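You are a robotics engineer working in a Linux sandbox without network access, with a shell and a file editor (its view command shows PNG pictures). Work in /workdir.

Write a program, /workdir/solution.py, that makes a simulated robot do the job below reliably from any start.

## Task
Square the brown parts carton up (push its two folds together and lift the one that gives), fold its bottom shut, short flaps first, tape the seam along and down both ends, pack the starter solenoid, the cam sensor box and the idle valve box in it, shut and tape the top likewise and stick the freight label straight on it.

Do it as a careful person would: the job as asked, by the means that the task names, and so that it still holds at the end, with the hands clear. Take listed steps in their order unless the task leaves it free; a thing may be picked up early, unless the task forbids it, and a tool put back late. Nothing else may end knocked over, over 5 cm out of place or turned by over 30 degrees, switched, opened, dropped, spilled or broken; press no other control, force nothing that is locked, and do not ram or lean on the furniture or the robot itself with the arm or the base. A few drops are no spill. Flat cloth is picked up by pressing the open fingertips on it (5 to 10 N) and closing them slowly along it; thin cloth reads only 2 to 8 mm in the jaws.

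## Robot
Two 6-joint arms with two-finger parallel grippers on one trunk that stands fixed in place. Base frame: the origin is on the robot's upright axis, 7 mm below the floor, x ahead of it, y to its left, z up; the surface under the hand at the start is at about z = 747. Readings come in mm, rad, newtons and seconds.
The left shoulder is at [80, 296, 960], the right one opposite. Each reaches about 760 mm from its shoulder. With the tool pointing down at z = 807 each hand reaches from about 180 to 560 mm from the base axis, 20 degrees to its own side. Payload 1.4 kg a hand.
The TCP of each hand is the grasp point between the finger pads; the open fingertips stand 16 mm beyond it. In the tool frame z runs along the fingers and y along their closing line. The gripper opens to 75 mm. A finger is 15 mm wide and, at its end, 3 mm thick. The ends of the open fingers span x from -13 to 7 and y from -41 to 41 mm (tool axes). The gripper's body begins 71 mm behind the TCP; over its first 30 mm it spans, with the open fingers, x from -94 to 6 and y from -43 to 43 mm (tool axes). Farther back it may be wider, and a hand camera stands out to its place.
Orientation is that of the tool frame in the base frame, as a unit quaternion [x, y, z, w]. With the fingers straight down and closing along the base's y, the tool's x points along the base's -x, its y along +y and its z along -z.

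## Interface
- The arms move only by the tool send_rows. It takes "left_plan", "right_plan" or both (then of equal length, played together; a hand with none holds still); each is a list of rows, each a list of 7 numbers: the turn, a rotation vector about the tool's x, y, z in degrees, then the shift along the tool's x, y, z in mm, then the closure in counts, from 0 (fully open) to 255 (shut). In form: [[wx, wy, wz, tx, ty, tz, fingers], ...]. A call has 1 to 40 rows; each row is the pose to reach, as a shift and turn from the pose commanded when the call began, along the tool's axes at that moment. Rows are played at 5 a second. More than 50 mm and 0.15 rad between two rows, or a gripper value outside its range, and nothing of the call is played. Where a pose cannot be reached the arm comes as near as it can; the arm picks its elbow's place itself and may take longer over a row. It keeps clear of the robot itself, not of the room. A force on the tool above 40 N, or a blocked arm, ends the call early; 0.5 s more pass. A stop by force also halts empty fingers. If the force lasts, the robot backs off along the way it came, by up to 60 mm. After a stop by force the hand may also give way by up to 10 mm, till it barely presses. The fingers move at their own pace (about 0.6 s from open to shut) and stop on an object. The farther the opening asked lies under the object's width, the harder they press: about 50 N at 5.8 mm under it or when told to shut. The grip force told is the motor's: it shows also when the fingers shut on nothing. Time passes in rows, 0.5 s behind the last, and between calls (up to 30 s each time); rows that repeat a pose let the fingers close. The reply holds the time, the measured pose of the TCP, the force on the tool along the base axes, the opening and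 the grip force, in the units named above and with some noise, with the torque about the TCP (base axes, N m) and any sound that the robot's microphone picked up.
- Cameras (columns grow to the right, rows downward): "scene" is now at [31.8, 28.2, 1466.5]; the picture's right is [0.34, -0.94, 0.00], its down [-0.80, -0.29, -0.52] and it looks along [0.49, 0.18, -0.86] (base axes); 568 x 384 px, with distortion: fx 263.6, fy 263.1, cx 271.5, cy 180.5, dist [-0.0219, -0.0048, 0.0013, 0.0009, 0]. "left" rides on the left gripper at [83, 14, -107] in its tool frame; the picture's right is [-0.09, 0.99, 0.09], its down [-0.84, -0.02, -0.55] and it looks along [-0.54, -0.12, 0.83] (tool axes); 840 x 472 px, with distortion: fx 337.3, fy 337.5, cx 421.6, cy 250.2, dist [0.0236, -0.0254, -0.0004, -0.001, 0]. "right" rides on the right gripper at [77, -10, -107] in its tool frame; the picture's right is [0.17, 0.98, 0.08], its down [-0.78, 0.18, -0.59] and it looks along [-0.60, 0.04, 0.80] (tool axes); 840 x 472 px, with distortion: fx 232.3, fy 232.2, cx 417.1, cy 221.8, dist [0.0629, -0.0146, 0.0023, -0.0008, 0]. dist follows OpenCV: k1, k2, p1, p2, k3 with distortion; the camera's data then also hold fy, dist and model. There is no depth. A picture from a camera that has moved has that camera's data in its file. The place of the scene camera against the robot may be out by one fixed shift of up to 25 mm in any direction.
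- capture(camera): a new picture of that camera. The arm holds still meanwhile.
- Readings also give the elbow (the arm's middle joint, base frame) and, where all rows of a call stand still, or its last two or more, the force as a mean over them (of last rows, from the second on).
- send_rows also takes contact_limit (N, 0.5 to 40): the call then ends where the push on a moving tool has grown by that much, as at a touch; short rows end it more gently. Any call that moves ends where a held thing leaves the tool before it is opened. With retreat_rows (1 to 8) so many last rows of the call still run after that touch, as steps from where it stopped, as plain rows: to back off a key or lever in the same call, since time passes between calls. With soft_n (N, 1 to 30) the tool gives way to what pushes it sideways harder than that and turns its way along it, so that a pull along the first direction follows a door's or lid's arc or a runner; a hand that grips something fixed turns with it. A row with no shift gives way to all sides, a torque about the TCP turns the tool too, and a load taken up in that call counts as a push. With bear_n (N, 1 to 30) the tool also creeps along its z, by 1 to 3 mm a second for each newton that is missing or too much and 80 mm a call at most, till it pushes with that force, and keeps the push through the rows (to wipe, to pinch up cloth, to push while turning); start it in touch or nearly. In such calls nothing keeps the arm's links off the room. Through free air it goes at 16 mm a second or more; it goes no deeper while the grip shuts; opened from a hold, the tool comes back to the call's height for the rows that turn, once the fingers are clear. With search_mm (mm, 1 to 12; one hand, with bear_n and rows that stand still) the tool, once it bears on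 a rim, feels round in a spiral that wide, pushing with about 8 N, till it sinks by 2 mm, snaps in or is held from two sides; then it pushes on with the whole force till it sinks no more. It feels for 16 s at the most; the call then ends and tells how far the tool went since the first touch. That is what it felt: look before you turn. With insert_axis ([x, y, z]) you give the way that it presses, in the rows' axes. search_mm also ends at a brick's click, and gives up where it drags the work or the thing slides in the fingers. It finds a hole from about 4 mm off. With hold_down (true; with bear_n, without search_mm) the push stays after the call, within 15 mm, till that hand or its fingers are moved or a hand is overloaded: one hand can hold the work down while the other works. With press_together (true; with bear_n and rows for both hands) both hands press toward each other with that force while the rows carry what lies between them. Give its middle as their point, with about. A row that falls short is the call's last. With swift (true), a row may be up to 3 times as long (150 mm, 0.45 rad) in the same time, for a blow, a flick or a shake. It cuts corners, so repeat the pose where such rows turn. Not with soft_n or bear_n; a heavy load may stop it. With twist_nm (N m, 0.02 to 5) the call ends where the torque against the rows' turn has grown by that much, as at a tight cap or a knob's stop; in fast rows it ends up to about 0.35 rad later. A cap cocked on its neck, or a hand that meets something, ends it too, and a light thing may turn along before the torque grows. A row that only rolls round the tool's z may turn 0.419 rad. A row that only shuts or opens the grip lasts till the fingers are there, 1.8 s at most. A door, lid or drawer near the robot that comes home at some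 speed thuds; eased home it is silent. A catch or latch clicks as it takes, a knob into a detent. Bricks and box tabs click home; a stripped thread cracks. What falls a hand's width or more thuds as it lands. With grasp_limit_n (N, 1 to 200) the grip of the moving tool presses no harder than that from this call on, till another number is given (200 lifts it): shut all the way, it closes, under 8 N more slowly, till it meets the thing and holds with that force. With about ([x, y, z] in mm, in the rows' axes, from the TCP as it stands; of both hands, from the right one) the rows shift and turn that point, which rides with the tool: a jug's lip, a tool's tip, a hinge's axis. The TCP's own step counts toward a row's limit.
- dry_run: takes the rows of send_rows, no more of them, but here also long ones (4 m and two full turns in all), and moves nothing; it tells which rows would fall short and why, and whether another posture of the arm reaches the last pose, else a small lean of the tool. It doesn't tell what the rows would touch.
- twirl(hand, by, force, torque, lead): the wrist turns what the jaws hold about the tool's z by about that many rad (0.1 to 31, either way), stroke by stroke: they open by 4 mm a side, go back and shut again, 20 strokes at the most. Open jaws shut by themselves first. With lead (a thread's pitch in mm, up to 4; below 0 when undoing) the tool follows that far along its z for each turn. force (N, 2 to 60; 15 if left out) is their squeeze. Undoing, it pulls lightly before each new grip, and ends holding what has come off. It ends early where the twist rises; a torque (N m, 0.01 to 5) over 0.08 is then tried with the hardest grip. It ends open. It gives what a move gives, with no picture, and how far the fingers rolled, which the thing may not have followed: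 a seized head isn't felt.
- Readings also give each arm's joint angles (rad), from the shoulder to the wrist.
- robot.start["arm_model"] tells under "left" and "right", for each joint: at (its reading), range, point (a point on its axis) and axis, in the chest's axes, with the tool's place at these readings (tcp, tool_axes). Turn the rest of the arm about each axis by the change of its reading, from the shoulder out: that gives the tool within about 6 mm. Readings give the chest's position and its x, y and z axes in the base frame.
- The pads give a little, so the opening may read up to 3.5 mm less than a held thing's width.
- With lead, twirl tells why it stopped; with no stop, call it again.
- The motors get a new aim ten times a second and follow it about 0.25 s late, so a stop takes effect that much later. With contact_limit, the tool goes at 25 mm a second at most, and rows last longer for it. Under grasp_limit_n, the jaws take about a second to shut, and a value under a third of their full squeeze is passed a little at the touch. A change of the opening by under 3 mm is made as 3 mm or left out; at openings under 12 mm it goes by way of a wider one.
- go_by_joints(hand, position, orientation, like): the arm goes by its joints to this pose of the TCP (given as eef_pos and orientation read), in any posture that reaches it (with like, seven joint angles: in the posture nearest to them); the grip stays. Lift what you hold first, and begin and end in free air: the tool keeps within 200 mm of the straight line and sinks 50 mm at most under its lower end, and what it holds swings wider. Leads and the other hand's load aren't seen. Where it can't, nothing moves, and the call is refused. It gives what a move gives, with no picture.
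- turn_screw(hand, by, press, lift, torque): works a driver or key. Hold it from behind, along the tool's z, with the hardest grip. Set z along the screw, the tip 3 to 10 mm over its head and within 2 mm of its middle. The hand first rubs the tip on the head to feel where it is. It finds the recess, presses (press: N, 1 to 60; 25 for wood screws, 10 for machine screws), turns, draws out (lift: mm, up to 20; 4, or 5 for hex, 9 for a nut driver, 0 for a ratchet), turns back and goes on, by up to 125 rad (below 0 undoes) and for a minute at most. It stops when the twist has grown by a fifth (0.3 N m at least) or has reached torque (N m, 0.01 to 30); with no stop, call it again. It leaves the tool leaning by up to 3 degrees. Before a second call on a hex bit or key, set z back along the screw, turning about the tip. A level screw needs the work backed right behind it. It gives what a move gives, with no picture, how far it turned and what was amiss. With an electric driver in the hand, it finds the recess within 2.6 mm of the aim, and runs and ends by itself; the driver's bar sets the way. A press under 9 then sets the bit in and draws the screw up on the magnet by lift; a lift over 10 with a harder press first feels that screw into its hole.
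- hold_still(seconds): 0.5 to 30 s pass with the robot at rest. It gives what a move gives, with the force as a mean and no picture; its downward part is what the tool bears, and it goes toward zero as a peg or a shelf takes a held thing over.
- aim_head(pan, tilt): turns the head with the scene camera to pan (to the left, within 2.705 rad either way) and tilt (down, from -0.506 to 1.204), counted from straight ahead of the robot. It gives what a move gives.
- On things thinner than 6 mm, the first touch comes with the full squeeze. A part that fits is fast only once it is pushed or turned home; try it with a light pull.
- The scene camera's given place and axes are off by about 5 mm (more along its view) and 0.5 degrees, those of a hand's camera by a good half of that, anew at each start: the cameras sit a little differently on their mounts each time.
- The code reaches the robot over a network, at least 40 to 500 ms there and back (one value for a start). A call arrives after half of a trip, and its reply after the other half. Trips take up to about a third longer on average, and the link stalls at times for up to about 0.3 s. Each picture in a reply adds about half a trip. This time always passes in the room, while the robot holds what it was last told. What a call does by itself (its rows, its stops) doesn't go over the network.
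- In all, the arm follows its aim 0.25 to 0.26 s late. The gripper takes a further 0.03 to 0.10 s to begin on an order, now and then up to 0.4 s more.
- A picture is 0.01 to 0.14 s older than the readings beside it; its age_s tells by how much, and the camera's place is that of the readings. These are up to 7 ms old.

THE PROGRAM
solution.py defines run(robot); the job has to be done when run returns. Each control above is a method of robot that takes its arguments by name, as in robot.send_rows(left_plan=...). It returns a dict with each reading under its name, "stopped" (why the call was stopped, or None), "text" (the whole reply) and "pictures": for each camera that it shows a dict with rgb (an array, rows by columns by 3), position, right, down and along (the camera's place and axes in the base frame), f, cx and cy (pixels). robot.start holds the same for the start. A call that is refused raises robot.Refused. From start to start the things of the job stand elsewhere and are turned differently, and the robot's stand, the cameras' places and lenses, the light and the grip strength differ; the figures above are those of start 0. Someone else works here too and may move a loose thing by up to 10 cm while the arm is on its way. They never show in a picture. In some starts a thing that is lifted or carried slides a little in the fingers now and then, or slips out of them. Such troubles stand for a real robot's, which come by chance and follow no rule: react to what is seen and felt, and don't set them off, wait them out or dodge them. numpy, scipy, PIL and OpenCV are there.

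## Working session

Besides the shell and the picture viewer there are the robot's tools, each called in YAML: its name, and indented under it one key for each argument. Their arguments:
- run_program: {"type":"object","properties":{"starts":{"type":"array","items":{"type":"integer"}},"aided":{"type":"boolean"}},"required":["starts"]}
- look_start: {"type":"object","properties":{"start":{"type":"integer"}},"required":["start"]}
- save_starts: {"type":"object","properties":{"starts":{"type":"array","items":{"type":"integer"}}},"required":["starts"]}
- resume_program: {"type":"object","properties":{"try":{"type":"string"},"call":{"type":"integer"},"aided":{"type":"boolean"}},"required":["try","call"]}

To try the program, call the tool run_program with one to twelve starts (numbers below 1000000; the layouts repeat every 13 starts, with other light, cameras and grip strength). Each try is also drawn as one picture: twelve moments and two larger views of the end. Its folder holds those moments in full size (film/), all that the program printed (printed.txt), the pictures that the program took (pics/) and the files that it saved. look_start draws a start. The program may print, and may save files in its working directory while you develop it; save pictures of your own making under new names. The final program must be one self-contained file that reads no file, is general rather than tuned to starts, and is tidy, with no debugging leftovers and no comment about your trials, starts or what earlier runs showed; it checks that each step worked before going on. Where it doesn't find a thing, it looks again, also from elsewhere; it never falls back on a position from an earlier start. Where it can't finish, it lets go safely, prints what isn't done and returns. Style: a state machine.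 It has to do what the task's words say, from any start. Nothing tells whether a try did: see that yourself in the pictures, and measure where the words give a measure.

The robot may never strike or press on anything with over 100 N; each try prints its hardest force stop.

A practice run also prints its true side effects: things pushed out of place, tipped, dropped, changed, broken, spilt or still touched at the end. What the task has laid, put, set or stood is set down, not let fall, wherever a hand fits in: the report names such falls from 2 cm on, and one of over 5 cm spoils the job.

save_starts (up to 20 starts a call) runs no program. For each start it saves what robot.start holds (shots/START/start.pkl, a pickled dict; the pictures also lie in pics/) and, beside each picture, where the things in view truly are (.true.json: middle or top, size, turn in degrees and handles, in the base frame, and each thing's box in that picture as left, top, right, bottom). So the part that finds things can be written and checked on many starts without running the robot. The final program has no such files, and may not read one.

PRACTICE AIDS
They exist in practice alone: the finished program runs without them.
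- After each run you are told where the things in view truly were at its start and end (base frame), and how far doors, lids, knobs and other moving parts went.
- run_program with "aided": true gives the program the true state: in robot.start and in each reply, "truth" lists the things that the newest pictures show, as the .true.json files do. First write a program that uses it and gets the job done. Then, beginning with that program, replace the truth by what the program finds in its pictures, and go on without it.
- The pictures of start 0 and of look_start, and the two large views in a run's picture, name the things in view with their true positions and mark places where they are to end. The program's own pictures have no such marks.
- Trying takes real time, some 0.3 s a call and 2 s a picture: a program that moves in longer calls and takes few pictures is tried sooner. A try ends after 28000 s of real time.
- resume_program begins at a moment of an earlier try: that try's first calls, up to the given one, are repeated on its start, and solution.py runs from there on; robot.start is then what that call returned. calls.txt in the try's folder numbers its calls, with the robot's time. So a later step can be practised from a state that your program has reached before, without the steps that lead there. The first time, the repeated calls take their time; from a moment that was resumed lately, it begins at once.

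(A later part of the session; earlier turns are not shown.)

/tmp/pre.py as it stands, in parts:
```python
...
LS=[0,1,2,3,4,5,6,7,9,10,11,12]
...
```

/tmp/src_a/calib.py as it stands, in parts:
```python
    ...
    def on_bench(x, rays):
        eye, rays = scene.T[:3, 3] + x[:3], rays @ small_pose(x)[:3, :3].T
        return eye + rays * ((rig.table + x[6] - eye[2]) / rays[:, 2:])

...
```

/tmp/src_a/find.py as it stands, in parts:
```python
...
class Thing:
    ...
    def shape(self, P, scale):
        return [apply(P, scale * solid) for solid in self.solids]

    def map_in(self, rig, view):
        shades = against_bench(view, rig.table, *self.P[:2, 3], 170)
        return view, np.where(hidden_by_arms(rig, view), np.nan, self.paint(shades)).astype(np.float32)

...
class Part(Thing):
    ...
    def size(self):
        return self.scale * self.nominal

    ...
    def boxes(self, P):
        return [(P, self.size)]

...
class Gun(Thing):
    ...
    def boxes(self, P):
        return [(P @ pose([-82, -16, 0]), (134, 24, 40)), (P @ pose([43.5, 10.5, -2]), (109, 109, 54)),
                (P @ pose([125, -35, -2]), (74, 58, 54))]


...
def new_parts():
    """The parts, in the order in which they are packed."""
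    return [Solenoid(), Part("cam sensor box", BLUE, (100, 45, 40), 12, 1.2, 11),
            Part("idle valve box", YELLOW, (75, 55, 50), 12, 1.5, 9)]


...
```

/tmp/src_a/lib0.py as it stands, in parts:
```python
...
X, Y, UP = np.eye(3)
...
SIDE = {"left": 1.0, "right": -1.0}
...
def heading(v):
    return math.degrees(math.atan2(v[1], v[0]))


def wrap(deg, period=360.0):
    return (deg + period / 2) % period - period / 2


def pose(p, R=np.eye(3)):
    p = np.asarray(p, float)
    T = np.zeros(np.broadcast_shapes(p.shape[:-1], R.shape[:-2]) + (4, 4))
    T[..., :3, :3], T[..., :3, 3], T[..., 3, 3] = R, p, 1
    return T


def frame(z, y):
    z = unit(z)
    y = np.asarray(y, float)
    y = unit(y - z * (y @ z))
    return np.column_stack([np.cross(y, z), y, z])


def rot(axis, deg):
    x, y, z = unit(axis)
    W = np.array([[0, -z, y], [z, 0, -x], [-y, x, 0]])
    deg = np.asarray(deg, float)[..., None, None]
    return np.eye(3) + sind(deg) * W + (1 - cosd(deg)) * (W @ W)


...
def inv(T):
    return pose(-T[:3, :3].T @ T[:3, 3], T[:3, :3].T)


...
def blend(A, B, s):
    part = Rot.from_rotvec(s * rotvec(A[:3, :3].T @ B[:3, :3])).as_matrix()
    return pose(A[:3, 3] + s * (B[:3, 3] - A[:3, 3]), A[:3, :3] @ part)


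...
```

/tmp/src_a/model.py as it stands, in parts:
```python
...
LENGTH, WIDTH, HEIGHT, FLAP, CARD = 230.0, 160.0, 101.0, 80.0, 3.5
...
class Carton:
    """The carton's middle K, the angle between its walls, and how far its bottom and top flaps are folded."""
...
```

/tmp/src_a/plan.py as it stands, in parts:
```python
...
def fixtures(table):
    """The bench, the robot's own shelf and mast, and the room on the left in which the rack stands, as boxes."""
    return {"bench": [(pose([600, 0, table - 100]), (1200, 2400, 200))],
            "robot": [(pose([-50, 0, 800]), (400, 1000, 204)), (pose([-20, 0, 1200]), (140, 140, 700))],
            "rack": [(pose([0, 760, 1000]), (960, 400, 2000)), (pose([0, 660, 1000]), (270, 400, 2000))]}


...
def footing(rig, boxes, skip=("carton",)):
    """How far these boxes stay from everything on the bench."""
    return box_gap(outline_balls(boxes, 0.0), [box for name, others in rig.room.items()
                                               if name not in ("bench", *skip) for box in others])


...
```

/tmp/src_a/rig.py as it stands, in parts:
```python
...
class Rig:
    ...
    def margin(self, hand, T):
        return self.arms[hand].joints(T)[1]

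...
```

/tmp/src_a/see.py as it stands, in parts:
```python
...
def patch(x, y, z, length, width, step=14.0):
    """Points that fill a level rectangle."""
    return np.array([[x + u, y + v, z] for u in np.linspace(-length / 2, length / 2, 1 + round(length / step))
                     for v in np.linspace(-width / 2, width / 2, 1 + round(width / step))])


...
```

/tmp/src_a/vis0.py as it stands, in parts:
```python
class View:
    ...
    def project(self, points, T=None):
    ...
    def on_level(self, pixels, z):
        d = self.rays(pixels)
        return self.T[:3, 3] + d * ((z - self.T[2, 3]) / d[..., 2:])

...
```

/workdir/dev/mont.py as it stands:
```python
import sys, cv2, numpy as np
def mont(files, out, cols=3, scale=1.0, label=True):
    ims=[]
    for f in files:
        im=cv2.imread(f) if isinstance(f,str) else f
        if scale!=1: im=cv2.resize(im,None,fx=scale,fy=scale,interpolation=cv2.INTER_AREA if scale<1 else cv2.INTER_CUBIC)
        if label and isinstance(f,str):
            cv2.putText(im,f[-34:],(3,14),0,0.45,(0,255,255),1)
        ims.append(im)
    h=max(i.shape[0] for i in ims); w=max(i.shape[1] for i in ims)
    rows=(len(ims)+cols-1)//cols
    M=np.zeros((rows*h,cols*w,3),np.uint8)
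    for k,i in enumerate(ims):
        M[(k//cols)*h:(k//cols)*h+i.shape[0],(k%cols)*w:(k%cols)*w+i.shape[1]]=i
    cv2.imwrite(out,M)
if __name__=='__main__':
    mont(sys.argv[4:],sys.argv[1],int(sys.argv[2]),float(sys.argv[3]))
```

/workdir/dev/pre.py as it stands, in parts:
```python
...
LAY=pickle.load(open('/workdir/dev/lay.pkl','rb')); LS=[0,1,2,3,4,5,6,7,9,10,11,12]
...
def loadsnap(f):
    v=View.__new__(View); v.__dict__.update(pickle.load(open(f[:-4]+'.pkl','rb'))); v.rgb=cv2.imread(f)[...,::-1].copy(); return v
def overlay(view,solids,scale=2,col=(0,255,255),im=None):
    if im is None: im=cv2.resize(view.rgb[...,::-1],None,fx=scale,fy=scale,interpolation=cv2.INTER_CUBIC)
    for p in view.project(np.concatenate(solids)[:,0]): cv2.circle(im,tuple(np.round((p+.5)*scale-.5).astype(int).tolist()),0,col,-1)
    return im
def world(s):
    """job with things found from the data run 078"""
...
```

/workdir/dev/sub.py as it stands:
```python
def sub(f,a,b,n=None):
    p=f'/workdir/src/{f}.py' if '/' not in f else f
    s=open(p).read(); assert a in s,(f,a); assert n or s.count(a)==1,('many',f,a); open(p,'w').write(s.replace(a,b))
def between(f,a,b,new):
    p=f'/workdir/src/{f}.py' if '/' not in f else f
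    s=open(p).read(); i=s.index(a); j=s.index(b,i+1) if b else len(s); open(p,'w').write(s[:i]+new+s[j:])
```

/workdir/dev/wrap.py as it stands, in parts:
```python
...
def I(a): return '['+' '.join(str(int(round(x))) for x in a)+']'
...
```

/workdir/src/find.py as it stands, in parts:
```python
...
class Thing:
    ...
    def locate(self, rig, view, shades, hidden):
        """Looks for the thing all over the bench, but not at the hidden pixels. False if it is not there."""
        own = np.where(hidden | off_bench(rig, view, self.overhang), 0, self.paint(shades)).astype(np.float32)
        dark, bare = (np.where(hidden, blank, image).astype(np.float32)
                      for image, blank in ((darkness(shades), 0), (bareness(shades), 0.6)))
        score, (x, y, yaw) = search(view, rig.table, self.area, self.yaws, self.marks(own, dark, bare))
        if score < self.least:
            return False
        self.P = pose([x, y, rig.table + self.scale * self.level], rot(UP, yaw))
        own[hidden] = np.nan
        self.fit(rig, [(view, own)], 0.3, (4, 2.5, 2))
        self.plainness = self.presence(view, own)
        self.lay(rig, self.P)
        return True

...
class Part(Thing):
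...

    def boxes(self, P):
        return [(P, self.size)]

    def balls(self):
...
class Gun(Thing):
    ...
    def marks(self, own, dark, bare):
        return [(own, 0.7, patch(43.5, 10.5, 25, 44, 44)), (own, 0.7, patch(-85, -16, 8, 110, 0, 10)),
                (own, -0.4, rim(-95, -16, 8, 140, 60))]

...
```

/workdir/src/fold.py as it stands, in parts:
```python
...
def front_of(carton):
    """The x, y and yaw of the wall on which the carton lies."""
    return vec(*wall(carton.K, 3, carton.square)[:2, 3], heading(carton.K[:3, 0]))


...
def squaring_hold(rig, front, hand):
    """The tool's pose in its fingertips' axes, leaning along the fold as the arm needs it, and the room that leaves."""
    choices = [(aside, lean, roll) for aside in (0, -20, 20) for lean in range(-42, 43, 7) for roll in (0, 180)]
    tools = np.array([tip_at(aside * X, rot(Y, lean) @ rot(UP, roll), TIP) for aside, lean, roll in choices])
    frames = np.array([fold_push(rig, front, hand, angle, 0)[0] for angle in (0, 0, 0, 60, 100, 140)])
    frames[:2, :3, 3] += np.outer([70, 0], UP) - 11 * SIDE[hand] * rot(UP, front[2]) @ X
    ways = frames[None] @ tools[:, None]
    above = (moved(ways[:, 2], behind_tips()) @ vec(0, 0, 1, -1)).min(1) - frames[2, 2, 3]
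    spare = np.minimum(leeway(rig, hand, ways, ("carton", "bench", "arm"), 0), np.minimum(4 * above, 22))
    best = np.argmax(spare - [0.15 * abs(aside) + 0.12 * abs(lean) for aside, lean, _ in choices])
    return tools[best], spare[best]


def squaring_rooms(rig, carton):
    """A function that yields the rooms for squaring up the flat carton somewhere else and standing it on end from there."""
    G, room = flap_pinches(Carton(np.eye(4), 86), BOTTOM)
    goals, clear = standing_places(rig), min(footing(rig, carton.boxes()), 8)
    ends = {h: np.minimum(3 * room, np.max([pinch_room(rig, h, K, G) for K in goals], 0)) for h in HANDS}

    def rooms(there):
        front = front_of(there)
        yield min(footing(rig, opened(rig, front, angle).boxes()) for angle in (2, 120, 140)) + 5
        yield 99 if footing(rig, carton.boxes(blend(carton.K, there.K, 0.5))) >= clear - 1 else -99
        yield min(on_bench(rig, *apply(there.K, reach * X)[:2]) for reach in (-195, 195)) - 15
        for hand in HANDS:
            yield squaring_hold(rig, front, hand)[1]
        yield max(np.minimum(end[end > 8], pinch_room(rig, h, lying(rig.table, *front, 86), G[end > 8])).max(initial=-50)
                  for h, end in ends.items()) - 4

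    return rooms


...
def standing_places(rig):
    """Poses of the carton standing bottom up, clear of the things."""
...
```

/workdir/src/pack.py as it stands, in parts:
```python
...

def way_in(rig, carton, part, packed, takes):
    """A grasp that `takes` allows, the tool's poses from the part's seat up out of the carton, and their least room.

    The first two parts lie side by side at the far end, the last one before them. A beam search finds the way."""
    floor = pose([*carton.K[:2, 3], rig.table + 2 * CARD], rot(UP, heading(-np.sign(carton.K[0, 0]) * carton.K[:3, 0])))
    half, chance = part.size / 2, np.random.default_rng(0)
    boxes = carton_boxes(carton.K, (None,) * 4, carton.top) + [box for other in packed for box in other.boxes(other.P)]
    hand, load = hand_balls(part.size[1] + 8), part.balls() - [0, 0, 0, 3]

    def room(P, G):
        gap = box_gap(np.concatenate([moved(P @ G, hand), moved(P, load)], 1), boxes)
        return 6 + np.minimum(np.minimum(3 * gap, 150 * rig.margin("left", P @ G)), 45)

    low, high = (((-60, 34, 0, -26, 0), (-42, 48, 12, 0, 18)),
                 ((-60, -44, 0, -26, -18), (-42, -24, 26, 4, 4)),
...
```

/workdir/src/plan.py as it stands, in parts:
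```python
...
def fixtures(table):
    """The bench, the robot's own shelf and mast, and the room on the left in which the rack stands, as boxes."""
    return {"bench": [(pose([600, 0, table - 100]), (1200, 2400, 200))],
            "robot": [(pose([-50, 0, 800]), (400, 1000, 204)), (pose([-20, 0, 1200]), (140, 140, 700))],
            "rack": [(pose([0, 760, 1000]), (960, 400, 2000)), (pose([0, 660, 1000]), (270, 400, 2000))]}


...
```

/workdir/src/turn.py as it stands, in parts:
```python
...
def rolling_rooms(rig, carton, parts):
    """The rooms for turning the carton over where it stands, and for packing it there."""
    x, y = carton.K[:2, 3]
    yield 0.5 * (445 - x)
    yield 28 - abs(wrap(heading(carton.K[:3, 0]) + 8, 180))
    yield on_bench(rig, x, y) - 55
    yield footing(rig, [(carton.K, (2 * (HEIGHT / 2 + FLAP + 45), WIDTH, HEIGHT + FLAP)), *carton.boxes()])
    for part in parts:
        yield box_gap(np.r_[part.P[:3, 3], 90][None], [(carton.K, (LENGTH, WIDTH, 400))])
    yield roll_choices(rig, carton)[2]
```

View /tmp/a.png

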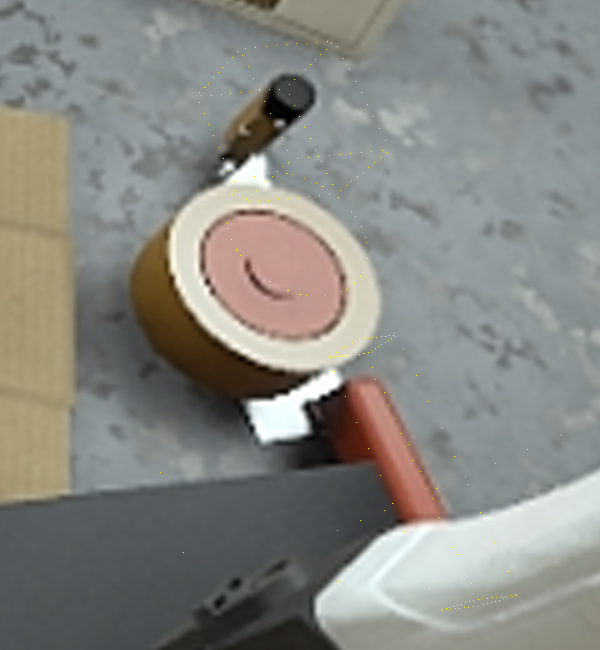

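View /workdir/runs/078_start2/film.png

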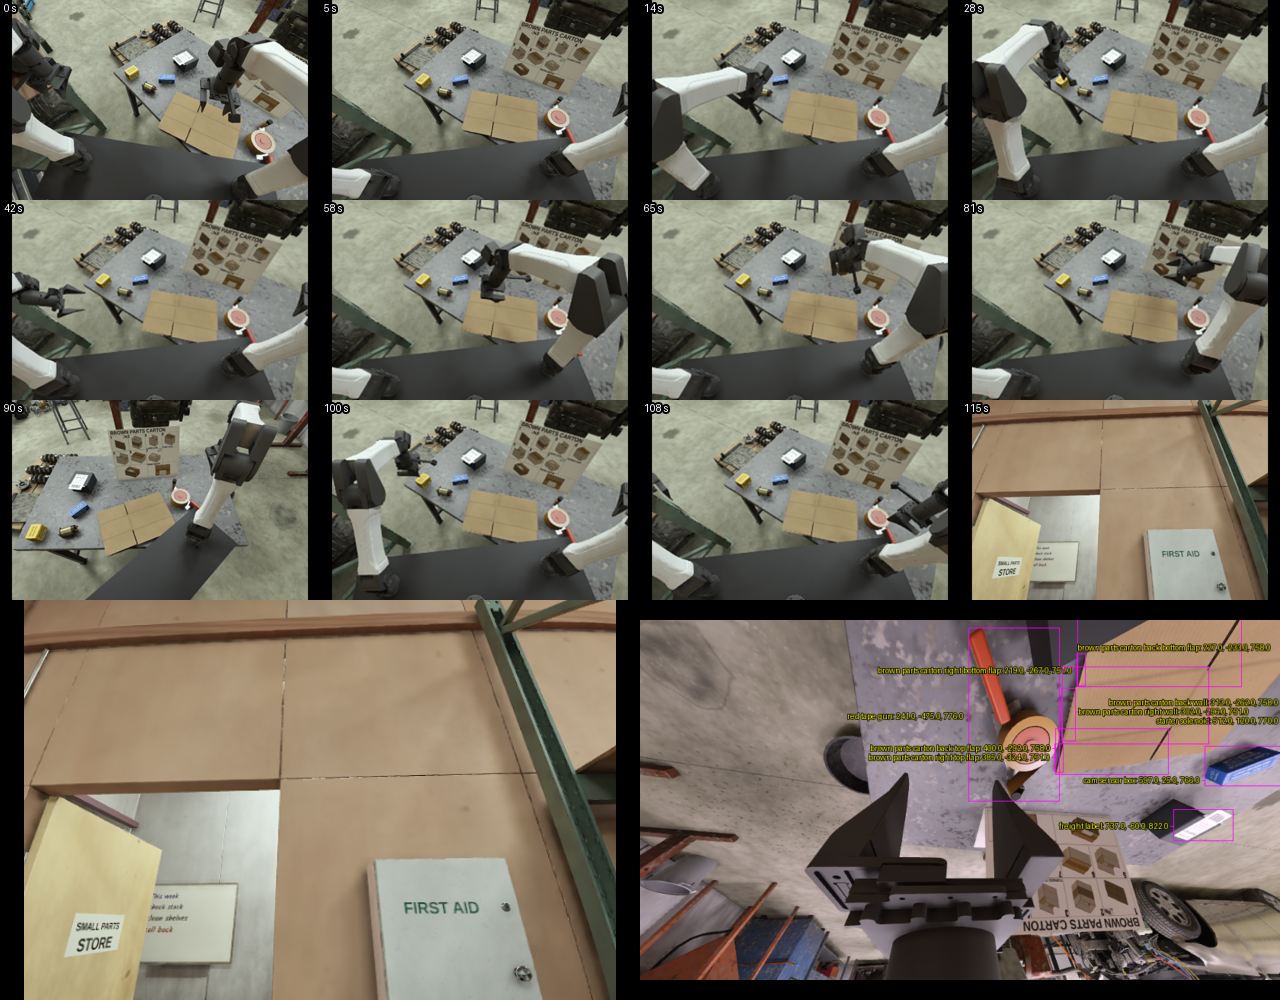

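```bash
cd /workdir && sed -i 's/\.tolist()),0,col,-1)/.tolist()),int(scale>2),col,-1)/' dev/pre.py && cat > /tmp/c.py <<'E'
exec(open('/workdir/dev/pre.py').read())
park=lambda *a:None
j=world(2); rig=j.rig; g=j.gun
v=loadsnap(glob.glob('runs/078_start2/s_*_m.png')[0])
print(v.on_level([(1900+375)/5-.4,(850+460)/5-.4],902))
im=overlay(v,g.shape(g.P,1),4)[680:1200,1520:2000]
_,l=g.map_in(rig,v); l=cv2.resize(np.nan_to_num(l,nan=.3),None,fx=4,fy=4,interpolation=0)[680:1200,1520:2000]
cv2.imwrite('/tmp/a.png',np.hstack([im,np.dstack([l*255]*3).astype(np.uint8)]))
for s in LS:
    j=world(s); t=LAY[s]; print(s,I(j.rig.scene_error[:2]),*[n[:3]+I([*(x.P[:2,3]-t[n]['centre'][:2]),wrap(heading(x.P[:3,0])-t[n]['yaw'],180)]) for n,x in zip(('red tape gun','freight label',*[p.name for p in j.parts]),(j.gun,j.feeder,*j.parts))],I(front_of(j.carton)-[*t['carton']['centre'][:2],t['carton']['yaw']]) if 'carton' in t else '')
E
python3 /tmp/c.py
```

```text
[ 145.5 -404.8  902. ]
0 [-6 -9] red[8 -4 1] fre[-6 7 90] sta[-7 1 25] cam[-5 6 1] idl[-4 8 -2] [-6 7 0]
1 [-12 4] red[9 -9 4] fre[5 5 -89] sta[-4 5 4] cam[4 3 0] idl[6 4 2] [10 3 1]
2 [-6 0] red[5 -21 -2] fre[-7 3 -90] sta[-9 9 0] cam[-6 3 3] idl[-8 4 -1] [-8 2 0]
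3 [-8 12] red[19 -21 -1] fre[1 -2 -90] sta[2 5 1] cam[2 -1 2] idl[1 -3 0] [0 0 1]
4 [-6 -12] red[0 -7 -2] fre[-2 1 90] sta[1 7 -4] cam[0 3 2] idl[0 1 0] [-3 3 -1]
5 [-15 -14] red[2 0 0] fre[-4 7 -90] sta[-4 9 -3] cam[-4 7 3] idl[-2 7 -1] [-4 7 1]
6 [-24 -10] red[-5 -9 1] fre[-8 -1 90] sta[3 -2 -3] cam[-6 0 1] idl[-8 -2 -4] [-10 -2 0]
7 [10 -2] red[4 -15 5] fre[-1 5 -90] sta[-10 -3 -4] cam[2 4 3] idl[-1 4 0] [-1 5 0]
9 [-6 4] red[9 -19 -1] fre[12 -2 -89] sta[15 4 2] cam[10 -2 1] idl[13 -2 2] [12 -3 0]
10 [-6 -8] red[-14 -6 0] fre[-15 -1 -90] sta[-13 -2 11] cam[-14 -1 -3] idl[-14 -1 -1] [-15 -3 0]
11 [-14 -11] red[-11 -4 0] fre[-2 3 -90] sta[2 11 4] cam[0 5 0] idl[-2 4 -3] [-4 5 -1]
12 [-17 4] red[0 -2 0] fre[4 0 90] sta[2 -5 11] cam[5 -1 2] idl[5 0 4] [4 0 0]
```

View /tmp/a.png

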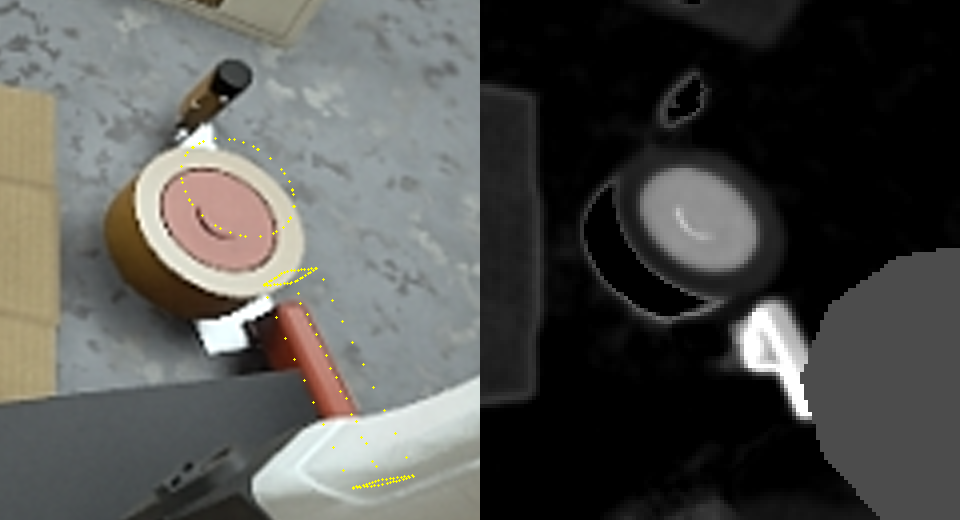

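```bash
cd /workdir && python3 - <<'E'
exec(open('/workdir/dev/sub.py').read())
sub('plan','(400, 1000, 204)','(400, 824, 204)')
sub('find','''        return [(own, 0.7, patch(43.5, 10.5, 25, 44, 44)), (own, 0.7, patch(-85, -16, 8, 110, 0, 10)),
                (own, -0.4, rim(-95, -16, 8, 140, 60))]''','''        return [(own, 1, patch(43.5, 10.5, 25, 50, 50, 12)), (own, -0.5, rim(43.5, 10.5, 25, 88, 88)),
                (own, 0.5, patch(-65, -16, 12, 90, 0, 10)), (own, -0.3, rim(-95, -16, 8, 140, 60))]''')
sub('find',"self.fit(rig, [(view, own)], 0.3, (4, 2.5, 2))","self.fit(rig, [(view, own)], 0.3, (5, 3, 2))")
E
python3 /tmp/c.py | cut -c1-60;  (for s in 2 3; do python3 /workdir/dev/dry.py $s; done) > /tmp/d1.txt 2>&1 &
(for s in 7 12; do python3 /workdir/dev/dry.py $s; done) > /tmp/d2.txt 2>&1; wait; cat /tmp/d1.txt /tmp/d2.txt | grep -v "^The carton\|^Not done"
```

```text
[ 145.5 -404.8  902. ]
0 [-6 -9] red[-10 9 1] fre[-5 7 90] sta[-7 1 23] cam[-5 6 1]
1 [-12 4] red[8 -7 3] fre[5 5 -89] sta[-4 5 6] cam[4 3 0] id
2 [-6 0] red[-16 -2 2] fre[-7 3 -90] sta[-8 9 -2] cam[-6 3 3
3 [-8 12] red[19 -25 -1] fre[1 -2 -90] sta[2 5 -2] cam[3 -1 
4 [-6 -12] red[-1 -6 -2] fre[-2 2 90] sta[1 6 -3] cam[0 3 2]
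5 [-15 -14] red[-5 6 0] fre[-4 7 -90] sta[-4 11 -5] cam[-3 7
6 [-24 -10] red[-11 -3 1] fre[-8 -1 90] sta[4 -1 3] cam[-6 0
7 [10 -2] red[-3 -1 0] fre[-1 5 -90] sta[-10 -3 -6] cam[2 4 
9 [-6 4] red[7 -12 5] fre[12 -2 -89] sta[15 4 2] cam[10 -2 1
10 [-6 -8] red[-18 -1 1] fre[-15 -1 -90] sta[-13 -3 10] cam[
11 [-14 -11] red[-9 -4 -1] fre[-2 3 -90] sta[2 11 3] cam[0 5
12 [-17 4] red[-1 1 1] fre[4 0 90] sta[3 -6 21] cam[5 -1 1] 
Trouble in packing the parts: a pose is out of the left hand's reach.
2 pack 164 475.2 s
!! 158 a pose is out of the left hand's reach @ put_in<pack<step<run
3 done 284 850.6 s
## near feeder left -1 send_rows<f<square_up<square<step
7 done 293 871.0 s
## near idle valve box left 1 send_rows<f<square_up<square<step
Trouble in squaring the carton up: the carton does not come to where the hands can work on it.
12 square 20 59.8 s
!! 20 the carton does not come to where the hands can work on it @ settle<square<step<run
```

```bash
cd /workdir && for s in 0 1 2 3 4 5 6 7 9 10 11 12; do echo $s $(grep place /tmp/dry$s/log.txt | sed 's/.*place //; s/settle//' | tr '\n' ';'); done; cat > /tmp/c.py <<'E'
exec(open('/workdir/dev/pre.py').read())
park=lambda *a:None
ims=[]
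for s in (3,9,1):
    j=world(s); rig=j.rig; g=j.gun
    v=loadsnap(glob.glob(f'runs/078_start{s}/s_*_m.png')[0]); u,w=(3*v.project(g.P[:3,3])).astype(int); u=min(u,1500)
    im=overlay(v,g.shape(g.P,1),3)[w-180:w+140,u-200:u+200]
    _,l=g.map_in(rig,v); l=cv2.resize(np.nan_to_num(l,nan=.3),None,fx=3,fy=3,interpolation=0)[w-180:w+140,u-200:u+200]
    ims.append(np.vstack([im,np.dstack([l*255]*3).astype(np.uint8)]))
cv2.imwrite('/tmp/a.png',np.hstack(ims))
E
python3 /tmp/c.py
```

```text
0 [404 -82 -106] 11; [498 -105 143] 21;gun_stand [430 -510 48] 22; [395 -75 175] 22;restage [370 180 -139] 23; [445 -105 -75] 25; [498 -105 -37] 16;
1 [397 -207 -104] 19; [498 -105 143] 23;gun_stand [430 -510 48] 22; [395 -115 175] 17;restage [370 210 -114] 19;restage [340 210 -168] 23; [445 -105 -75] 20; [518 -125 -37] 18;
2 [391 -185 -101] 12; [498 -105 143] 19; [415 -135 165] 15;restage [490 120 -80] 15;
3 [401 -172 -116] 18; [478 -105 143] 17; [395 -75 175] 21; [445 -105 -75] 25; [478 -105 -37] 17;
4 [436 -249 -106] 17; [498 -125 143] 18;gun_stand [430 -510 48] 22; [395 -75 175] 16;restage [400 210 146] 15;restage [400 180 -118] 19; [445 -105 -75] 25; [518 -85 -37] 17;
5 [469 -214 -110] 20; [498 -105 143] 17;gun_stand [430 -510 48] 22; [395 -75 175] 19;restage [400 210 -137] 19; [445 -105 -75] 25; [498 -65 -37] 15;
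6 [441 -201 -120] 17; [498 -105 143] 16;gun_stand [430 -510 48] 22; [395 -115 175] 16; [445 -105 -75] 25; [478 -125 -44] 15;
7 [414 -253 -128] 10; [498 -105 143] 18; [375 -155 175] 13;restage [400 210 -4] 23; [445 -105 -75] 25; [498 -125 -37] 17;
9 [386 -261 -111] 17; [498 -105 150] 17;gun_stand [430 -510 48] 22; [355 -115 175] 12;restage [400 240 110] 21; [445 -105 -75] 25; [478 -105 -37] 19;
10 [407 -89 -108] 19; [478 -105 143] 23;gun_stand [430 -510 48] 22; [395 -75 175] 20;restage [340 210 -167] 25; [445 -105 -75] 25; [478 -125 -44] 15;
11 [406 -206 -107] 20; [498 -105 150] 20; [395 -95 165] 16;restage [400 150 121] 9; [445 -105 -75] 25; [498 -65 -37] 15;
12 [435 -211 -116] 11;
```

View /tmp/a.png

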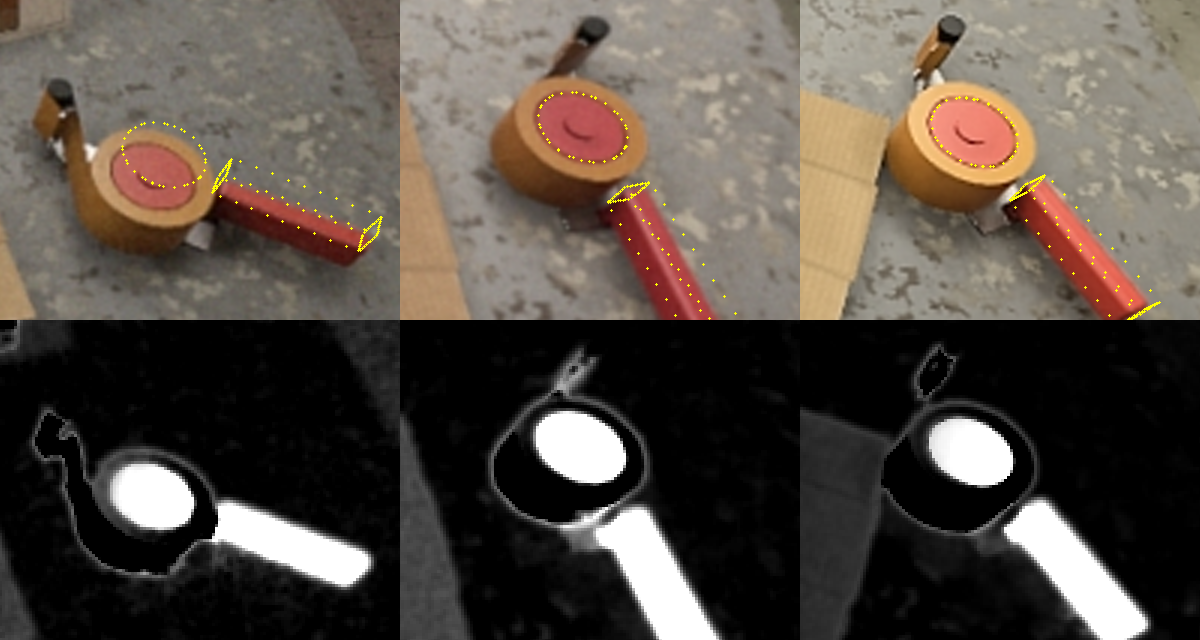

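```bash
cd /workdir && python3 - <<'E'
exec(open('/workdir/dev/sub.py').read())
between('find','        return [(own, 1, patch(43.5','\n\n    def boxes','''        return [(own, 0.8, patch(43.5, 10.5, 55, 50, 50, 12)), (own, -0.4, rim(43.5, 10.5, 55, 88, 88)),
                (own, 0.6, patch(-75, -16, 37, 110, 0, 10)), (own, -0.3, rim(-95, -16, 33, 140, 70))]''')
E
python3 /tmp/c.py; cat /tmp/dry12/log.txt | tail -13 | head -5
```

```text
== 0 square 0 0 s cpu 1
0  place settle [435 -211 -116] 11
0 drag [435 -211 -116]
4  seen 0 [435 -211 -116] d [0 0 0] 2 [0 0 0 0] [] | 
4 drag [435 -211 -116]
```

View /tmp/a.png

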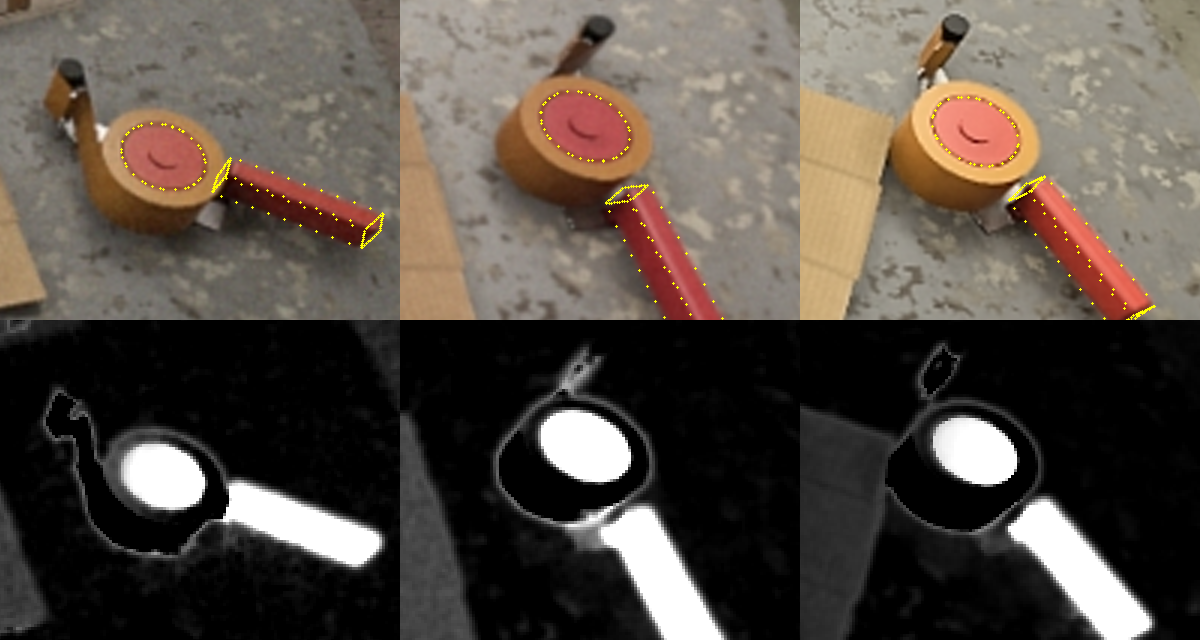

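```bash
cd /workdir && python3 - <<'E'
exec(open('/workdir/dev/sub.py').read())
sub('fold',"        yield 99 if footing(rig, carton.boxes(blend(carton.K, there.K, 0.5))) >= clear - 1 else -99\n","        yield footing(rig, carton.boxes(blend(start, there.K, 0.5))) - clear + 14\n")
sub('fold',"goals, clear = standing_places(rig), min(","goals, start, clear = standing_places(rig), carton.K, min(")
sub('fold','''for angle in (0, 0, 0, 60, 100, 140)])
    frames[:2, :3, 3] += np.outer([70, 0], UP) - 11 * SIDE[hand] * rot(UP, front[2]) @ X
''','''for angle in (0, 0, 0, 60, 100, 140, 110)])
    frames[[0, 1, -1], :3, 3] += np.outer([70, 0, 25], UP) - np.outer([11, 11, 25], SIDE[hand] * rot(UP, front[2]) @ X)
''')
between('turn','    x, y = carton.K[:2, 3]\n','    yield footing','''    seats = [pose([u, v, 40], rot(Y, tilt) @ frame(-UP, -Y)) for u, v, tilt in ((-48, 38, 18), (-48, -32, 20), (62, 0, -10))]
    yield 100 * rig.margin("left", floor_of(rig, carton) @ np.array(seats)).min()
    yield on_bench(rig, *carton.K[:2, 3]) - 50
''')
sub('pack','''    floor = pose([*carton.K[:2, 3], rig.table + 2 * CARD], rot(UP, heading(-np.sign(carton.K[0, 0]) * carton.K[:3, 0])))
    half, chance = part.size / 2, np.random.default_rng(0)
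''','''    floor, half, chance = floor_of(rig, carton), part.size / 2, np.random.default_rng(0)
''')
sub('pack','def way_in(','''def floor_of(rig, carton):
    """Axes on the floor of the upright carton, x along it toward the robot."""
    return pose([*carton.K[:2, 3], rig.table + 2 * CARD], rot(UP, heading(-np.sign(carton.K[0, 0]) * carton.K[:3, 0])))


def way_in(''')
sub('pack','np.minimum(3 * gap, 150 * rig.margin("left", P @ G))','np.minimum(3 * gap, 200 * rig.margin("left", P @ G) - 12)')
E
(for s in 2 3; do python3 /workdir/dev/dry.py $s; done) > /tmp/d1.txt 2>&1 &
(for s in 7 12; do python3 /workdir/dev/dry.py $s; done) > /tmp/d2.txt 2>&1; wait; cat /tmp/d1.txt /tmp/d2.txt | grep -v "^The carton\|^Not done"; for s in 2 3 7 12; do echo $s $(grep place /tmp/dry$s/log.txt | sed 's/.*place //; s/settle//' | tr '\n' ';'); done; ./mk UNTIL=done
```

```text
2 done 302 899.4 s
## arms 18 send_rows<f<down_the_near_end<tape<tape
## arms 16 send_rows<f<down_the_near_end<tape<tape
3 done 284 849.4 s
7 done 293 870.2 s
Trouble in turning the carton over: the carton does not come to where the hands can work on it.
12 turn_over 149 425.4 s
!! 149 the carton does not come to where the hands can work on it @ settle<turn_over<step<run
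2 [391 -205 -101] 12; [498 -105 143] 19; [375 -55 175] 2;restage [490 120 -80] 15;restage [490 120 -100] 25; [445 -105 -75] 25; [478 -125 -44] 16;
3 [381 -172 -116] 13; [478 -105 143] 17; [375 -55 175] 13; [445 -105 -75] 25; [478 -105 -37] 17;
7 [374 -253 -120] 9; [498 -105 143] 18; [355 -75 165] 5;restage [310 180 26] 20; [445 -105 -75] 25; [498 -125 -37] 17;
12 [435 -211 -116] 10; [498 -105 143] 17;gun_stand [430 -510 48] 22; [355 -95 175] -3;
```

run_program:
  starts: [8,0,6]
  aided: true

```text
start 8: the program ran to its end; ended at 239 s after 107 calls; force stops 0; side effects: none; picture: runs/079_start8/film.png
truly, at the start (base frame, mm): brown parts carton middle [378.0, -123.0, 734.0], turned -96.0 degrees; starter solenoid middle [320.0, 281.0, 756.0], turned 68.0 degrees; brown parts carton inside top [334.0, -118.0, 816.0], turned -96.0 degrees; cam sensor box middle [309.0, 148.0, 752.0], turned 46.0 degrees; idle valve box middle [412.0, 137.0, 757.0], turned 110.0 degrees; freight label middle [549.0, 137.0, 808.0], turned -69.0 degrees; brown parts carton left wall middle [382.0, -88.0, 741.0], turned to 2.0 degrees (shut 90.0, open 0.0); brown parts carton front bottom flap middle [287.0, -113.0, 734.0], turned to 0.0 degrees (shut 90.0, open 0.0); brown parts carton left bottom flap middle [295.0, -79.0, 741.0], turned to 0.0 degrees (shut 90.0, open 0.0); brown parts carton back wall middle [362.0, -282.0, 744.0], turned to 178.0 degrees (shut 90.0, open 0.0); brown parts carton front top flap middle [469.0, -132.0, 734.0], turned to 0.0 degrees (shut 90.0, open 0.0); brown parts carton left top flap middle [469.0, -97.0, 741.0], turned to 0.0 degrees (shut 90.0, open 0.0); brown parts carton back bottom flap middle [271.0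, -272.0, 744.0], turned to 0.0 degrees (shut 90.0, open 0.0); brown parts carton back top flap middle [453.0, -291.0, 744.0], turned to 0.0 degrees (shut 90.0, open 0.0); label feeder middle [574.0, 146.0, 770.0], turned -69.0 degrees; red tape gun middle [470.0, -464.0, 761.0], turned -20.0 degrees
truly, at the end (base frame, mm): brown parts carton middle [403.0, -137.0, 734.0], turned -102.0 degrees; starter solenoid middle [320.0, 281.0, 756.0], turned 68.0 degrees; brown parts carton inside top [359.0, -128.0, 816.0], turned -102.0 degrees; cam sensor box middle [309.0, 148.0, 752.0], turned 46.0 degrees; idle valve box middle [412.0, 137.0, 757.0], turned 110.0 degrees; freight label middle [549.0, 137.0, 808.0], turned -69.0 degrees; brown parts carton right bottom flap middle [278.0, -310.0, 737.0], turned to -0.0 degrees (shut 90.0, open 0.0); brown parts carton right wall middle [363.0, -328.0, 737.0], turned to 2.0 degrees (shut 90.0, open 0.0); red tape gun middle [471.0, -468.0, 761.0], turned -21.0 degrees; brown parts carton back bottom flap middle [281.0, -275.0, 744.0], turned to 0.0 degrees (shut 90.0, open 0.0); label feeder middle [574.0, 146.0, 770.0], turned -69.0 degrees
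truly, parts that move: brown parts carton left wall turns from 90 (shut) to 0 (open) degrees: 2 at the start, 2 to 2 on the way, 2 at the end; brown parts carton front bottom flap turns from 90 (shut) to 0 (open) degrees: 0 at the start, 0 to 0 on the way, 0 at the end; brown parts carton left bottom flap turns from 90 (shut) to 0 (open) degrees: 0 at the start, 0 to 0 on the way, 0 at the end; brown parts carton back wall turns from 90 (shut) to 0 (open) degrees: 178 at the start, 178 to 178 on the way, 178 at the end; brown parts carton front top flap turns from 90 (shut) to 0 (open) degrees: 0 at the start, 0 to 0 on the way, 0 at the end; brown parts carton left top flap turns from 90 (shut) to 0 (open) degrees: 0 at the start, 0 to 0 on the way, 0 at the end; brown parts carton back bottom flap turns from 90 (shut) to 0 (open) degrees: 0 at the start, 0 to 0 on the way, 0 at the end; brown parts carton back top flap turns from 90 (shut) to 0 (open) degrees: 0 at the start, -0.2 to 0 on the way, -0.2 at the end
Trouble in squaring the carton up: the carton does not come to where the hands can work on it.
Trouble in squaring the carton up: the carton does not come to where the hands can work on it.

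start 0: the program ran to its end; ended at 480 s after 193 calls; force stops 0; side effects: none; picture: runs/079_start0/film.png
truly, at the start (base frame, mm): starter solenoid middle [343.0, 258.0, 771.0], turned -37.0 degrees; brown parts carton inside top [429.0, 1.0, 830.0], turned -106.0 degrees; cam sensor box middle [445.0, 380.0, 765.0], turned 40.0 degrees; idle valve box middle [448.0, 285.0, 770.0], turned -88.0 degrees; freight label middle [559.0, 237.0, 822.0], turned -125.0 degrees; brown parts carton back bottom flap middle [340.0, -140.0, 758.0], turned to 0.0 degrees (shut 90.0, open 0.0); brown parts carton front bottom flap middle [384.0, 13.0, 748.0], turned to 0.0 degrees (shut 90.0, open 0.0); brown parts carton left bottom flap middle [397.0, 46.0, 755.0], turned to 0.0 degrees (shut 90.0, open 0.0); brown parts carton back wall middle [427.0, -165.0, 758.0], turned to 178.0 degrees (shut 90.0, open 0.0); brown parts carton left wall middle [481.0, 22.0, 755.0], turned to 2.0 degrees (shut 90.0, open 0.0); brown parts carton back top flap middle [515.0, -191.0, 758.0], turned to 0.0 degrees (shut 90.0, open 0.0); label feeder middle [580.0, 222.0, 784.0], turned -125.0 degrees; brown parts carton front top flap middle [559.0, -37.0, 748.0], turned to 0.0 degrees (shut 90.0, open 0.0); brown parts carton left top flap middle [565.0, -2.0, 755.0], turned to 0.0 degrees (shut 90.0, open 0.0)
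truly, at the end (base frame, mm): brown parts carton middle [546.0, 386.0, 795.0], turned 153.0 degrees; starter solenoid middle [343.0, 258.0, 771.0], turned -37.0 degrees; brown parts carton inside top [571.0, 449.0, 858.0], turned 153.0 degrees; cam sensor box middle [445.0, 380.0, 765.0], turned 40.0 degrees; idle valve box middle [448.0, 285.0, 770.0], turned -88.0 degrees; freight label middle [559.0, 237.0, 822.0], turned -125.0 degrees; brown parts carton right top flap middle [404.0, 395.0, 886.0], turned to 1.3 degrees (shut 90.0, open 0.0); brown parts carton right wall middle [444.0, 468.0, 859.0], turned to 87.7 degrees (shut 90.0, open 0.0); brown parts carton back top flap middle [506.0, 367.0, 977.0], turned to 0.9 degrees (shut 90.0, open 0.0); brown parts carton back wall middle [549.0, 442.0, 949.0], turned to 92.3 degrees (shut 90.0, open 0.0); brown parts carton right bottom flap middle [504.0, 492.0, 849.0], turned to 83.2 degrees (shut 90.0, open 0.0); brown parts carton front top flap middle [503.0, 311.0, 825.0], turned to 1.1 degrees (shut 90.0, open 0.0); brown parts carton back bottom flap middle [591.0, 518.0, 919.0], turned to 1.0 degrees (shut 90.0, open 0.0); brown parts carton left top flap middle [609.0, 289.0, 912.0], turned to 1.4 degrees (shut 90.0, open 0.0); brown parts carton left wall middle [650.0, 361.0, 885.0], turned to 87.7 degrees (shut 90.0, open 0.0); brown parts carton front bottom flap middle [589.0, 461.0, 767.0], turned to 1.4 degrees (shut 90.0, open 0.0)
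truly, parts that move: brown parts carton back bottom flap turns from 90 (shut) to 0 (open) degrees: 0 at the start, -2.4 to 3.6 on the way, 1 at the end; brown parts carton front bottom flap turns from 90 (shut) to 0 (open) degrees: 0 at the start, -2.6 to 2.6 on the way, 1.4 at the end; brown parts carton left bottom flap turns from 90 (shut) to 0 (open) degrees: 0 at the start, -7.3 to 53.3 on the way, 25.3 at the end; brown parts carton back wall turns from 90 (shut) to 0 (open) degrees: 178 at the start, 45 to 178 on the way, 92.3 at the end; brown parts carton left wall turns from 90 (shut) to 0 (open) degrees: 2 at the start, 2 to 135 on the way, 87.7 at the end; brown parts carton back top flap turns from 90 (shut) to 0 (open) degrees: 0 at the start, 0 to 13 on the way, 0.9 at the end; brown parts carton front top flap turns from 90 (shut) to 0 (open) degrees: 0 at the start, 0 to 13.2 on the way, 1.1 at the end; brown parts carton left top flap turns from 90 (shut) to 0 (open) degrees: 0 at the start, -1.7 to 1.4 on the way, 1.4 at the end
Trouble in squaring the carton up: the carton does not come to where the hands can work on it.
Trouble in folding the long bottom flaps: the carton does not look as it should.
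Trouble in folding the long bottom flaps: the carton does not look as it should.

start 6: the program ran to its end; ended at 507 s after 219 calls; force stops 0; side effects: wj tape gun is still touched; picture: runs/079_start6/film.png
truly, at the start (base frame, mm): starter solenoid middle [554.0, 126.0, 767.0], turned 176.0 degrees; brown parts carton inside top [459.0, -88.0, 828.0], turned -112.0 degrees; cam sensor box middle [575.0, 363.0, 765.0], turned -165.0 degrees; idle valve box middle [439.0, 149.0, 770.0], turned -160.0 degrees; freight label middle [680.0, 131.0, 819.0], turned -93.0 degrees; brown parts carton back bottom flap middle [356.0, -220.0, 755.0], turned to 0.0 degrees (shut 90.0, open 0.0); brown parts carton right bottom flap middle [347.0, -254.0, 749.0], turned to -0.0 degrees (shut 90.0, open 0.0); brown parts carton front bottom flap middle [415.0, -71.0, 746.0], turned to 0.0 degrees (shut 90.0, open 0.0); brown parts carton left bottom flap middle [432.0, -40.0, 753.0], turned to 0.0 degrees (shut 90.0, open 0.0); brown parts carton back wall middle [441.0, -253.0, 755.0], turned to 178.0 degrees (shut 90.0, open 0.0); brown parts carton left wall middle [513.0, -72.0, 753.0], turned to 2.0 degrees (shut 90.0, open 0.0); brown parts carton back top flap middle [526.0, -287.0, 755.0], turned to 0.0 degrees (shut 90.0, open 0.0); brown parts carton front top flap middle [585.0, -139.0, 746.0], turned to 0.0 degrees (shut 90.0, open 0.0); brown parts carton left top flap middle [594.0, -104.0, 753.0], turned to 0.0 degrees (shut 90.0, open 0.0)
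truly, at the end (base frame, mm): brown parts carton middle [535.0, -93.0, 876.0], turned 146.0 degrees; starter solenoid middle [554.0, 126.0, 767.0], turned 176.0 degrees; brown parts carton inside top [489.0, -160.0, 920.0], turned 146.0 degrees; cam sensor box middle [575.0, 363.0, 765.0], turned -165.0 degrees; idle valve box middle [439.0, 149.0, 770.0], turned -160.0 degrees; freight label middle [680.0, 131.0, 819.0], turned -93.0 degrees; red tape gun middle [647.0, -259.0, 1024.0], turned -47.0 degrees; brown parts carton left bottom flap middle [551.0, -202.0, 925.0], turned to 86.6 degrees (shut 90.0, open 0.0); brown parts carton left wall middle [584.0, -226.0, 876.0], turned to 89.2 degrees (shut 90.0, open 0.0); brown parts carton front bottom flap middle [521.0, -112.0, 960.0], turned to 35.0 degrees (shut 90.0, open 0.0); brown parts carton back bottom flap middle [457.0, -202.0, 954.0], turned to 46.3 degrees (shut 90.0, open 0.0); brown parts carton back wall middle [441.0, -227.0, 876.0], turned to 90.8 degrees (shut 90.0, open 0.0); brown parts carton left top flap middle [584.0, -226.0, 788.0], turned to -0.0 degrees (shut 90.0, open 0.0); brown parts carton right bottom flap middle [424.0, -117.0, 924.0], turned to 87.5 degrees (shut 90.0, open 0.0); brown parts carton front top flap middle [535.0, -92.0, 784.0], turned to -0.8 degrees (shut 90.0, open 0.0); brown parts carton back top flap middle [441.0, -226.0, 784.0], turned to 1.5 degrees (shut 90.0, open 0.0)
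truly, parts that move: brown parts carton back bottom flap turns from 90 (shut) to 0 (open) degrees: 0 at the start, -2.4 to 90.3 on the way, 46.3 at the end; brown parts carton right bottom flap turns from 90 (shut) to 0 (open) degrees: -0 at the start, -0 to 156 on the way, 87.5 at the end; brown parts carton front bottom flap turns from 90 (shut) to 0 (open) degrees: 0 at the start, 0 to 70.9 on the way, 35 at the end; brown parts carton left bottom flap turns from 90 (shut) to 0 (open) degrees: 0 at the start, -5.6 to 152.9 on the way, 86.6 at the end; brown parts carton back wall turns from 90 (shut) to 0 (open) degrees: 178 at the start, 45 to 178 on the way, 90.8 at the end; brown parts carton left wall turns from 90 (shut) to 0 (open) degrees: 2 at the start, 2 to 135 on the way, 89.2 at the end; brown parts carton back top flap turns from 90 (shut) to 0 (open) degrees: 0 at the start, -0.8 to 1.5 on the way, 1.5 at the end; brown parts carton front top flap turns from 90 (shut) to 0 (open) degrees: 0 at the start, -0.8 to 2.1 on the way, -0.8 at the end
Trouble in squaring the carton up: the carton does not come to where the hands can work on it.
Trouble in taping the bottom: the carton is no longer where it was.
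Trouble in taping the bottom: the carton is no longer where it was.
```

```bash
cd /workdir; cat > /tmp/c.py <<'E'
exec(open('/workdir/dev/pre.py').read())
park=lambda *a:None
rig=world(11).rig; rig.room=fixtures(rig.table)
for a in rig.arms.values(): a.error=0*a.error
def up(x,y,yaw): return pose([x,y,rig.table+52.5],rot(UP,yaw)@rot(X,180))
for x,y,yaw in [(355,-112,0),(355,-160,0),(390,-150,0),(390,-190,0),(420,-112,0),(415,-135,-15),(390,-150,-20),(390,-150,-40),(420,-100,-40),(450,-100,-40)]:
    c=Carton(up(x,y,yaw),90,(90,)*4); packed=[]; o=[]; F=floor_of(rig,c)
    for p in new_parts():
        p.scale=1.04; G,way,room=way_in(rig,c,p,packed,lambda G:np.full(len(G),99.)); T=way[0]@inv(G); p.P=pose([*T[:2,3],rig.table+7+p.size[2]/2],rot(UP,heading(T[:3,0]))); packed.append(p); o.append(I([room,np.degrees(np.arcsin(G[0,2])),100*rig.margin('left',way[0]),100*rig.margin('left',way).min()]))
    seats = [pose([u, v, 40], rot(Y, tilt) @ frame(-UP, -Y)) for u, v, tilt in ((-42, 38, 24), (-36, -32, 25), (62, 0, -8))]
    print(x,y,yaw,*o,I(100*rig.margin('left',F@np.array(seats))))
E
python3 /tmp/c.py
```

```text
355 -112 0 [15 -24 56 38] [12 -25 16 16] [25 22 20 20] [-1 63 13]
355 -160 0 [14 -25 13 13] [7 -26 13 13] [8 10 29 20] [-42 23 -26]
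390 -150 0 [14 -25 12 12] [2 -26 4 4] [5 7 11 11] [-51 12 -38]
390 -190 0 [-33 -24 -14 -14] [-22 -24 -8 -8] [-4 7 1 1] [-85 -21 -70]
420 -112 0 [15 -24 15 15] [8 -26 13 13] [8 10 24 17] [-38 23 -28]
415 -135 -15 [4 -25 5 5] [0 -24 4 4] [4 8 5 5] [-43 7 -45]
390 -150 -20 [10 -25 8 8] [1 -26 4 4] [5 8 7 7] [-39 10 -42]
390 -150 -40 [3 -25 4 4] [-8 -26 -1 -1] [-13 7 -3 -3] [-25 2 -44]
420 -100 -40 [14 -25 15 15] [12 -25 9 9] [3 7 5 5] [-2 19 -24]
450 -100 -40 [-4 -25 1 1] [-8 -25 -1 -1] [-32 7 -13 -13] [-20 -3 -45]
```

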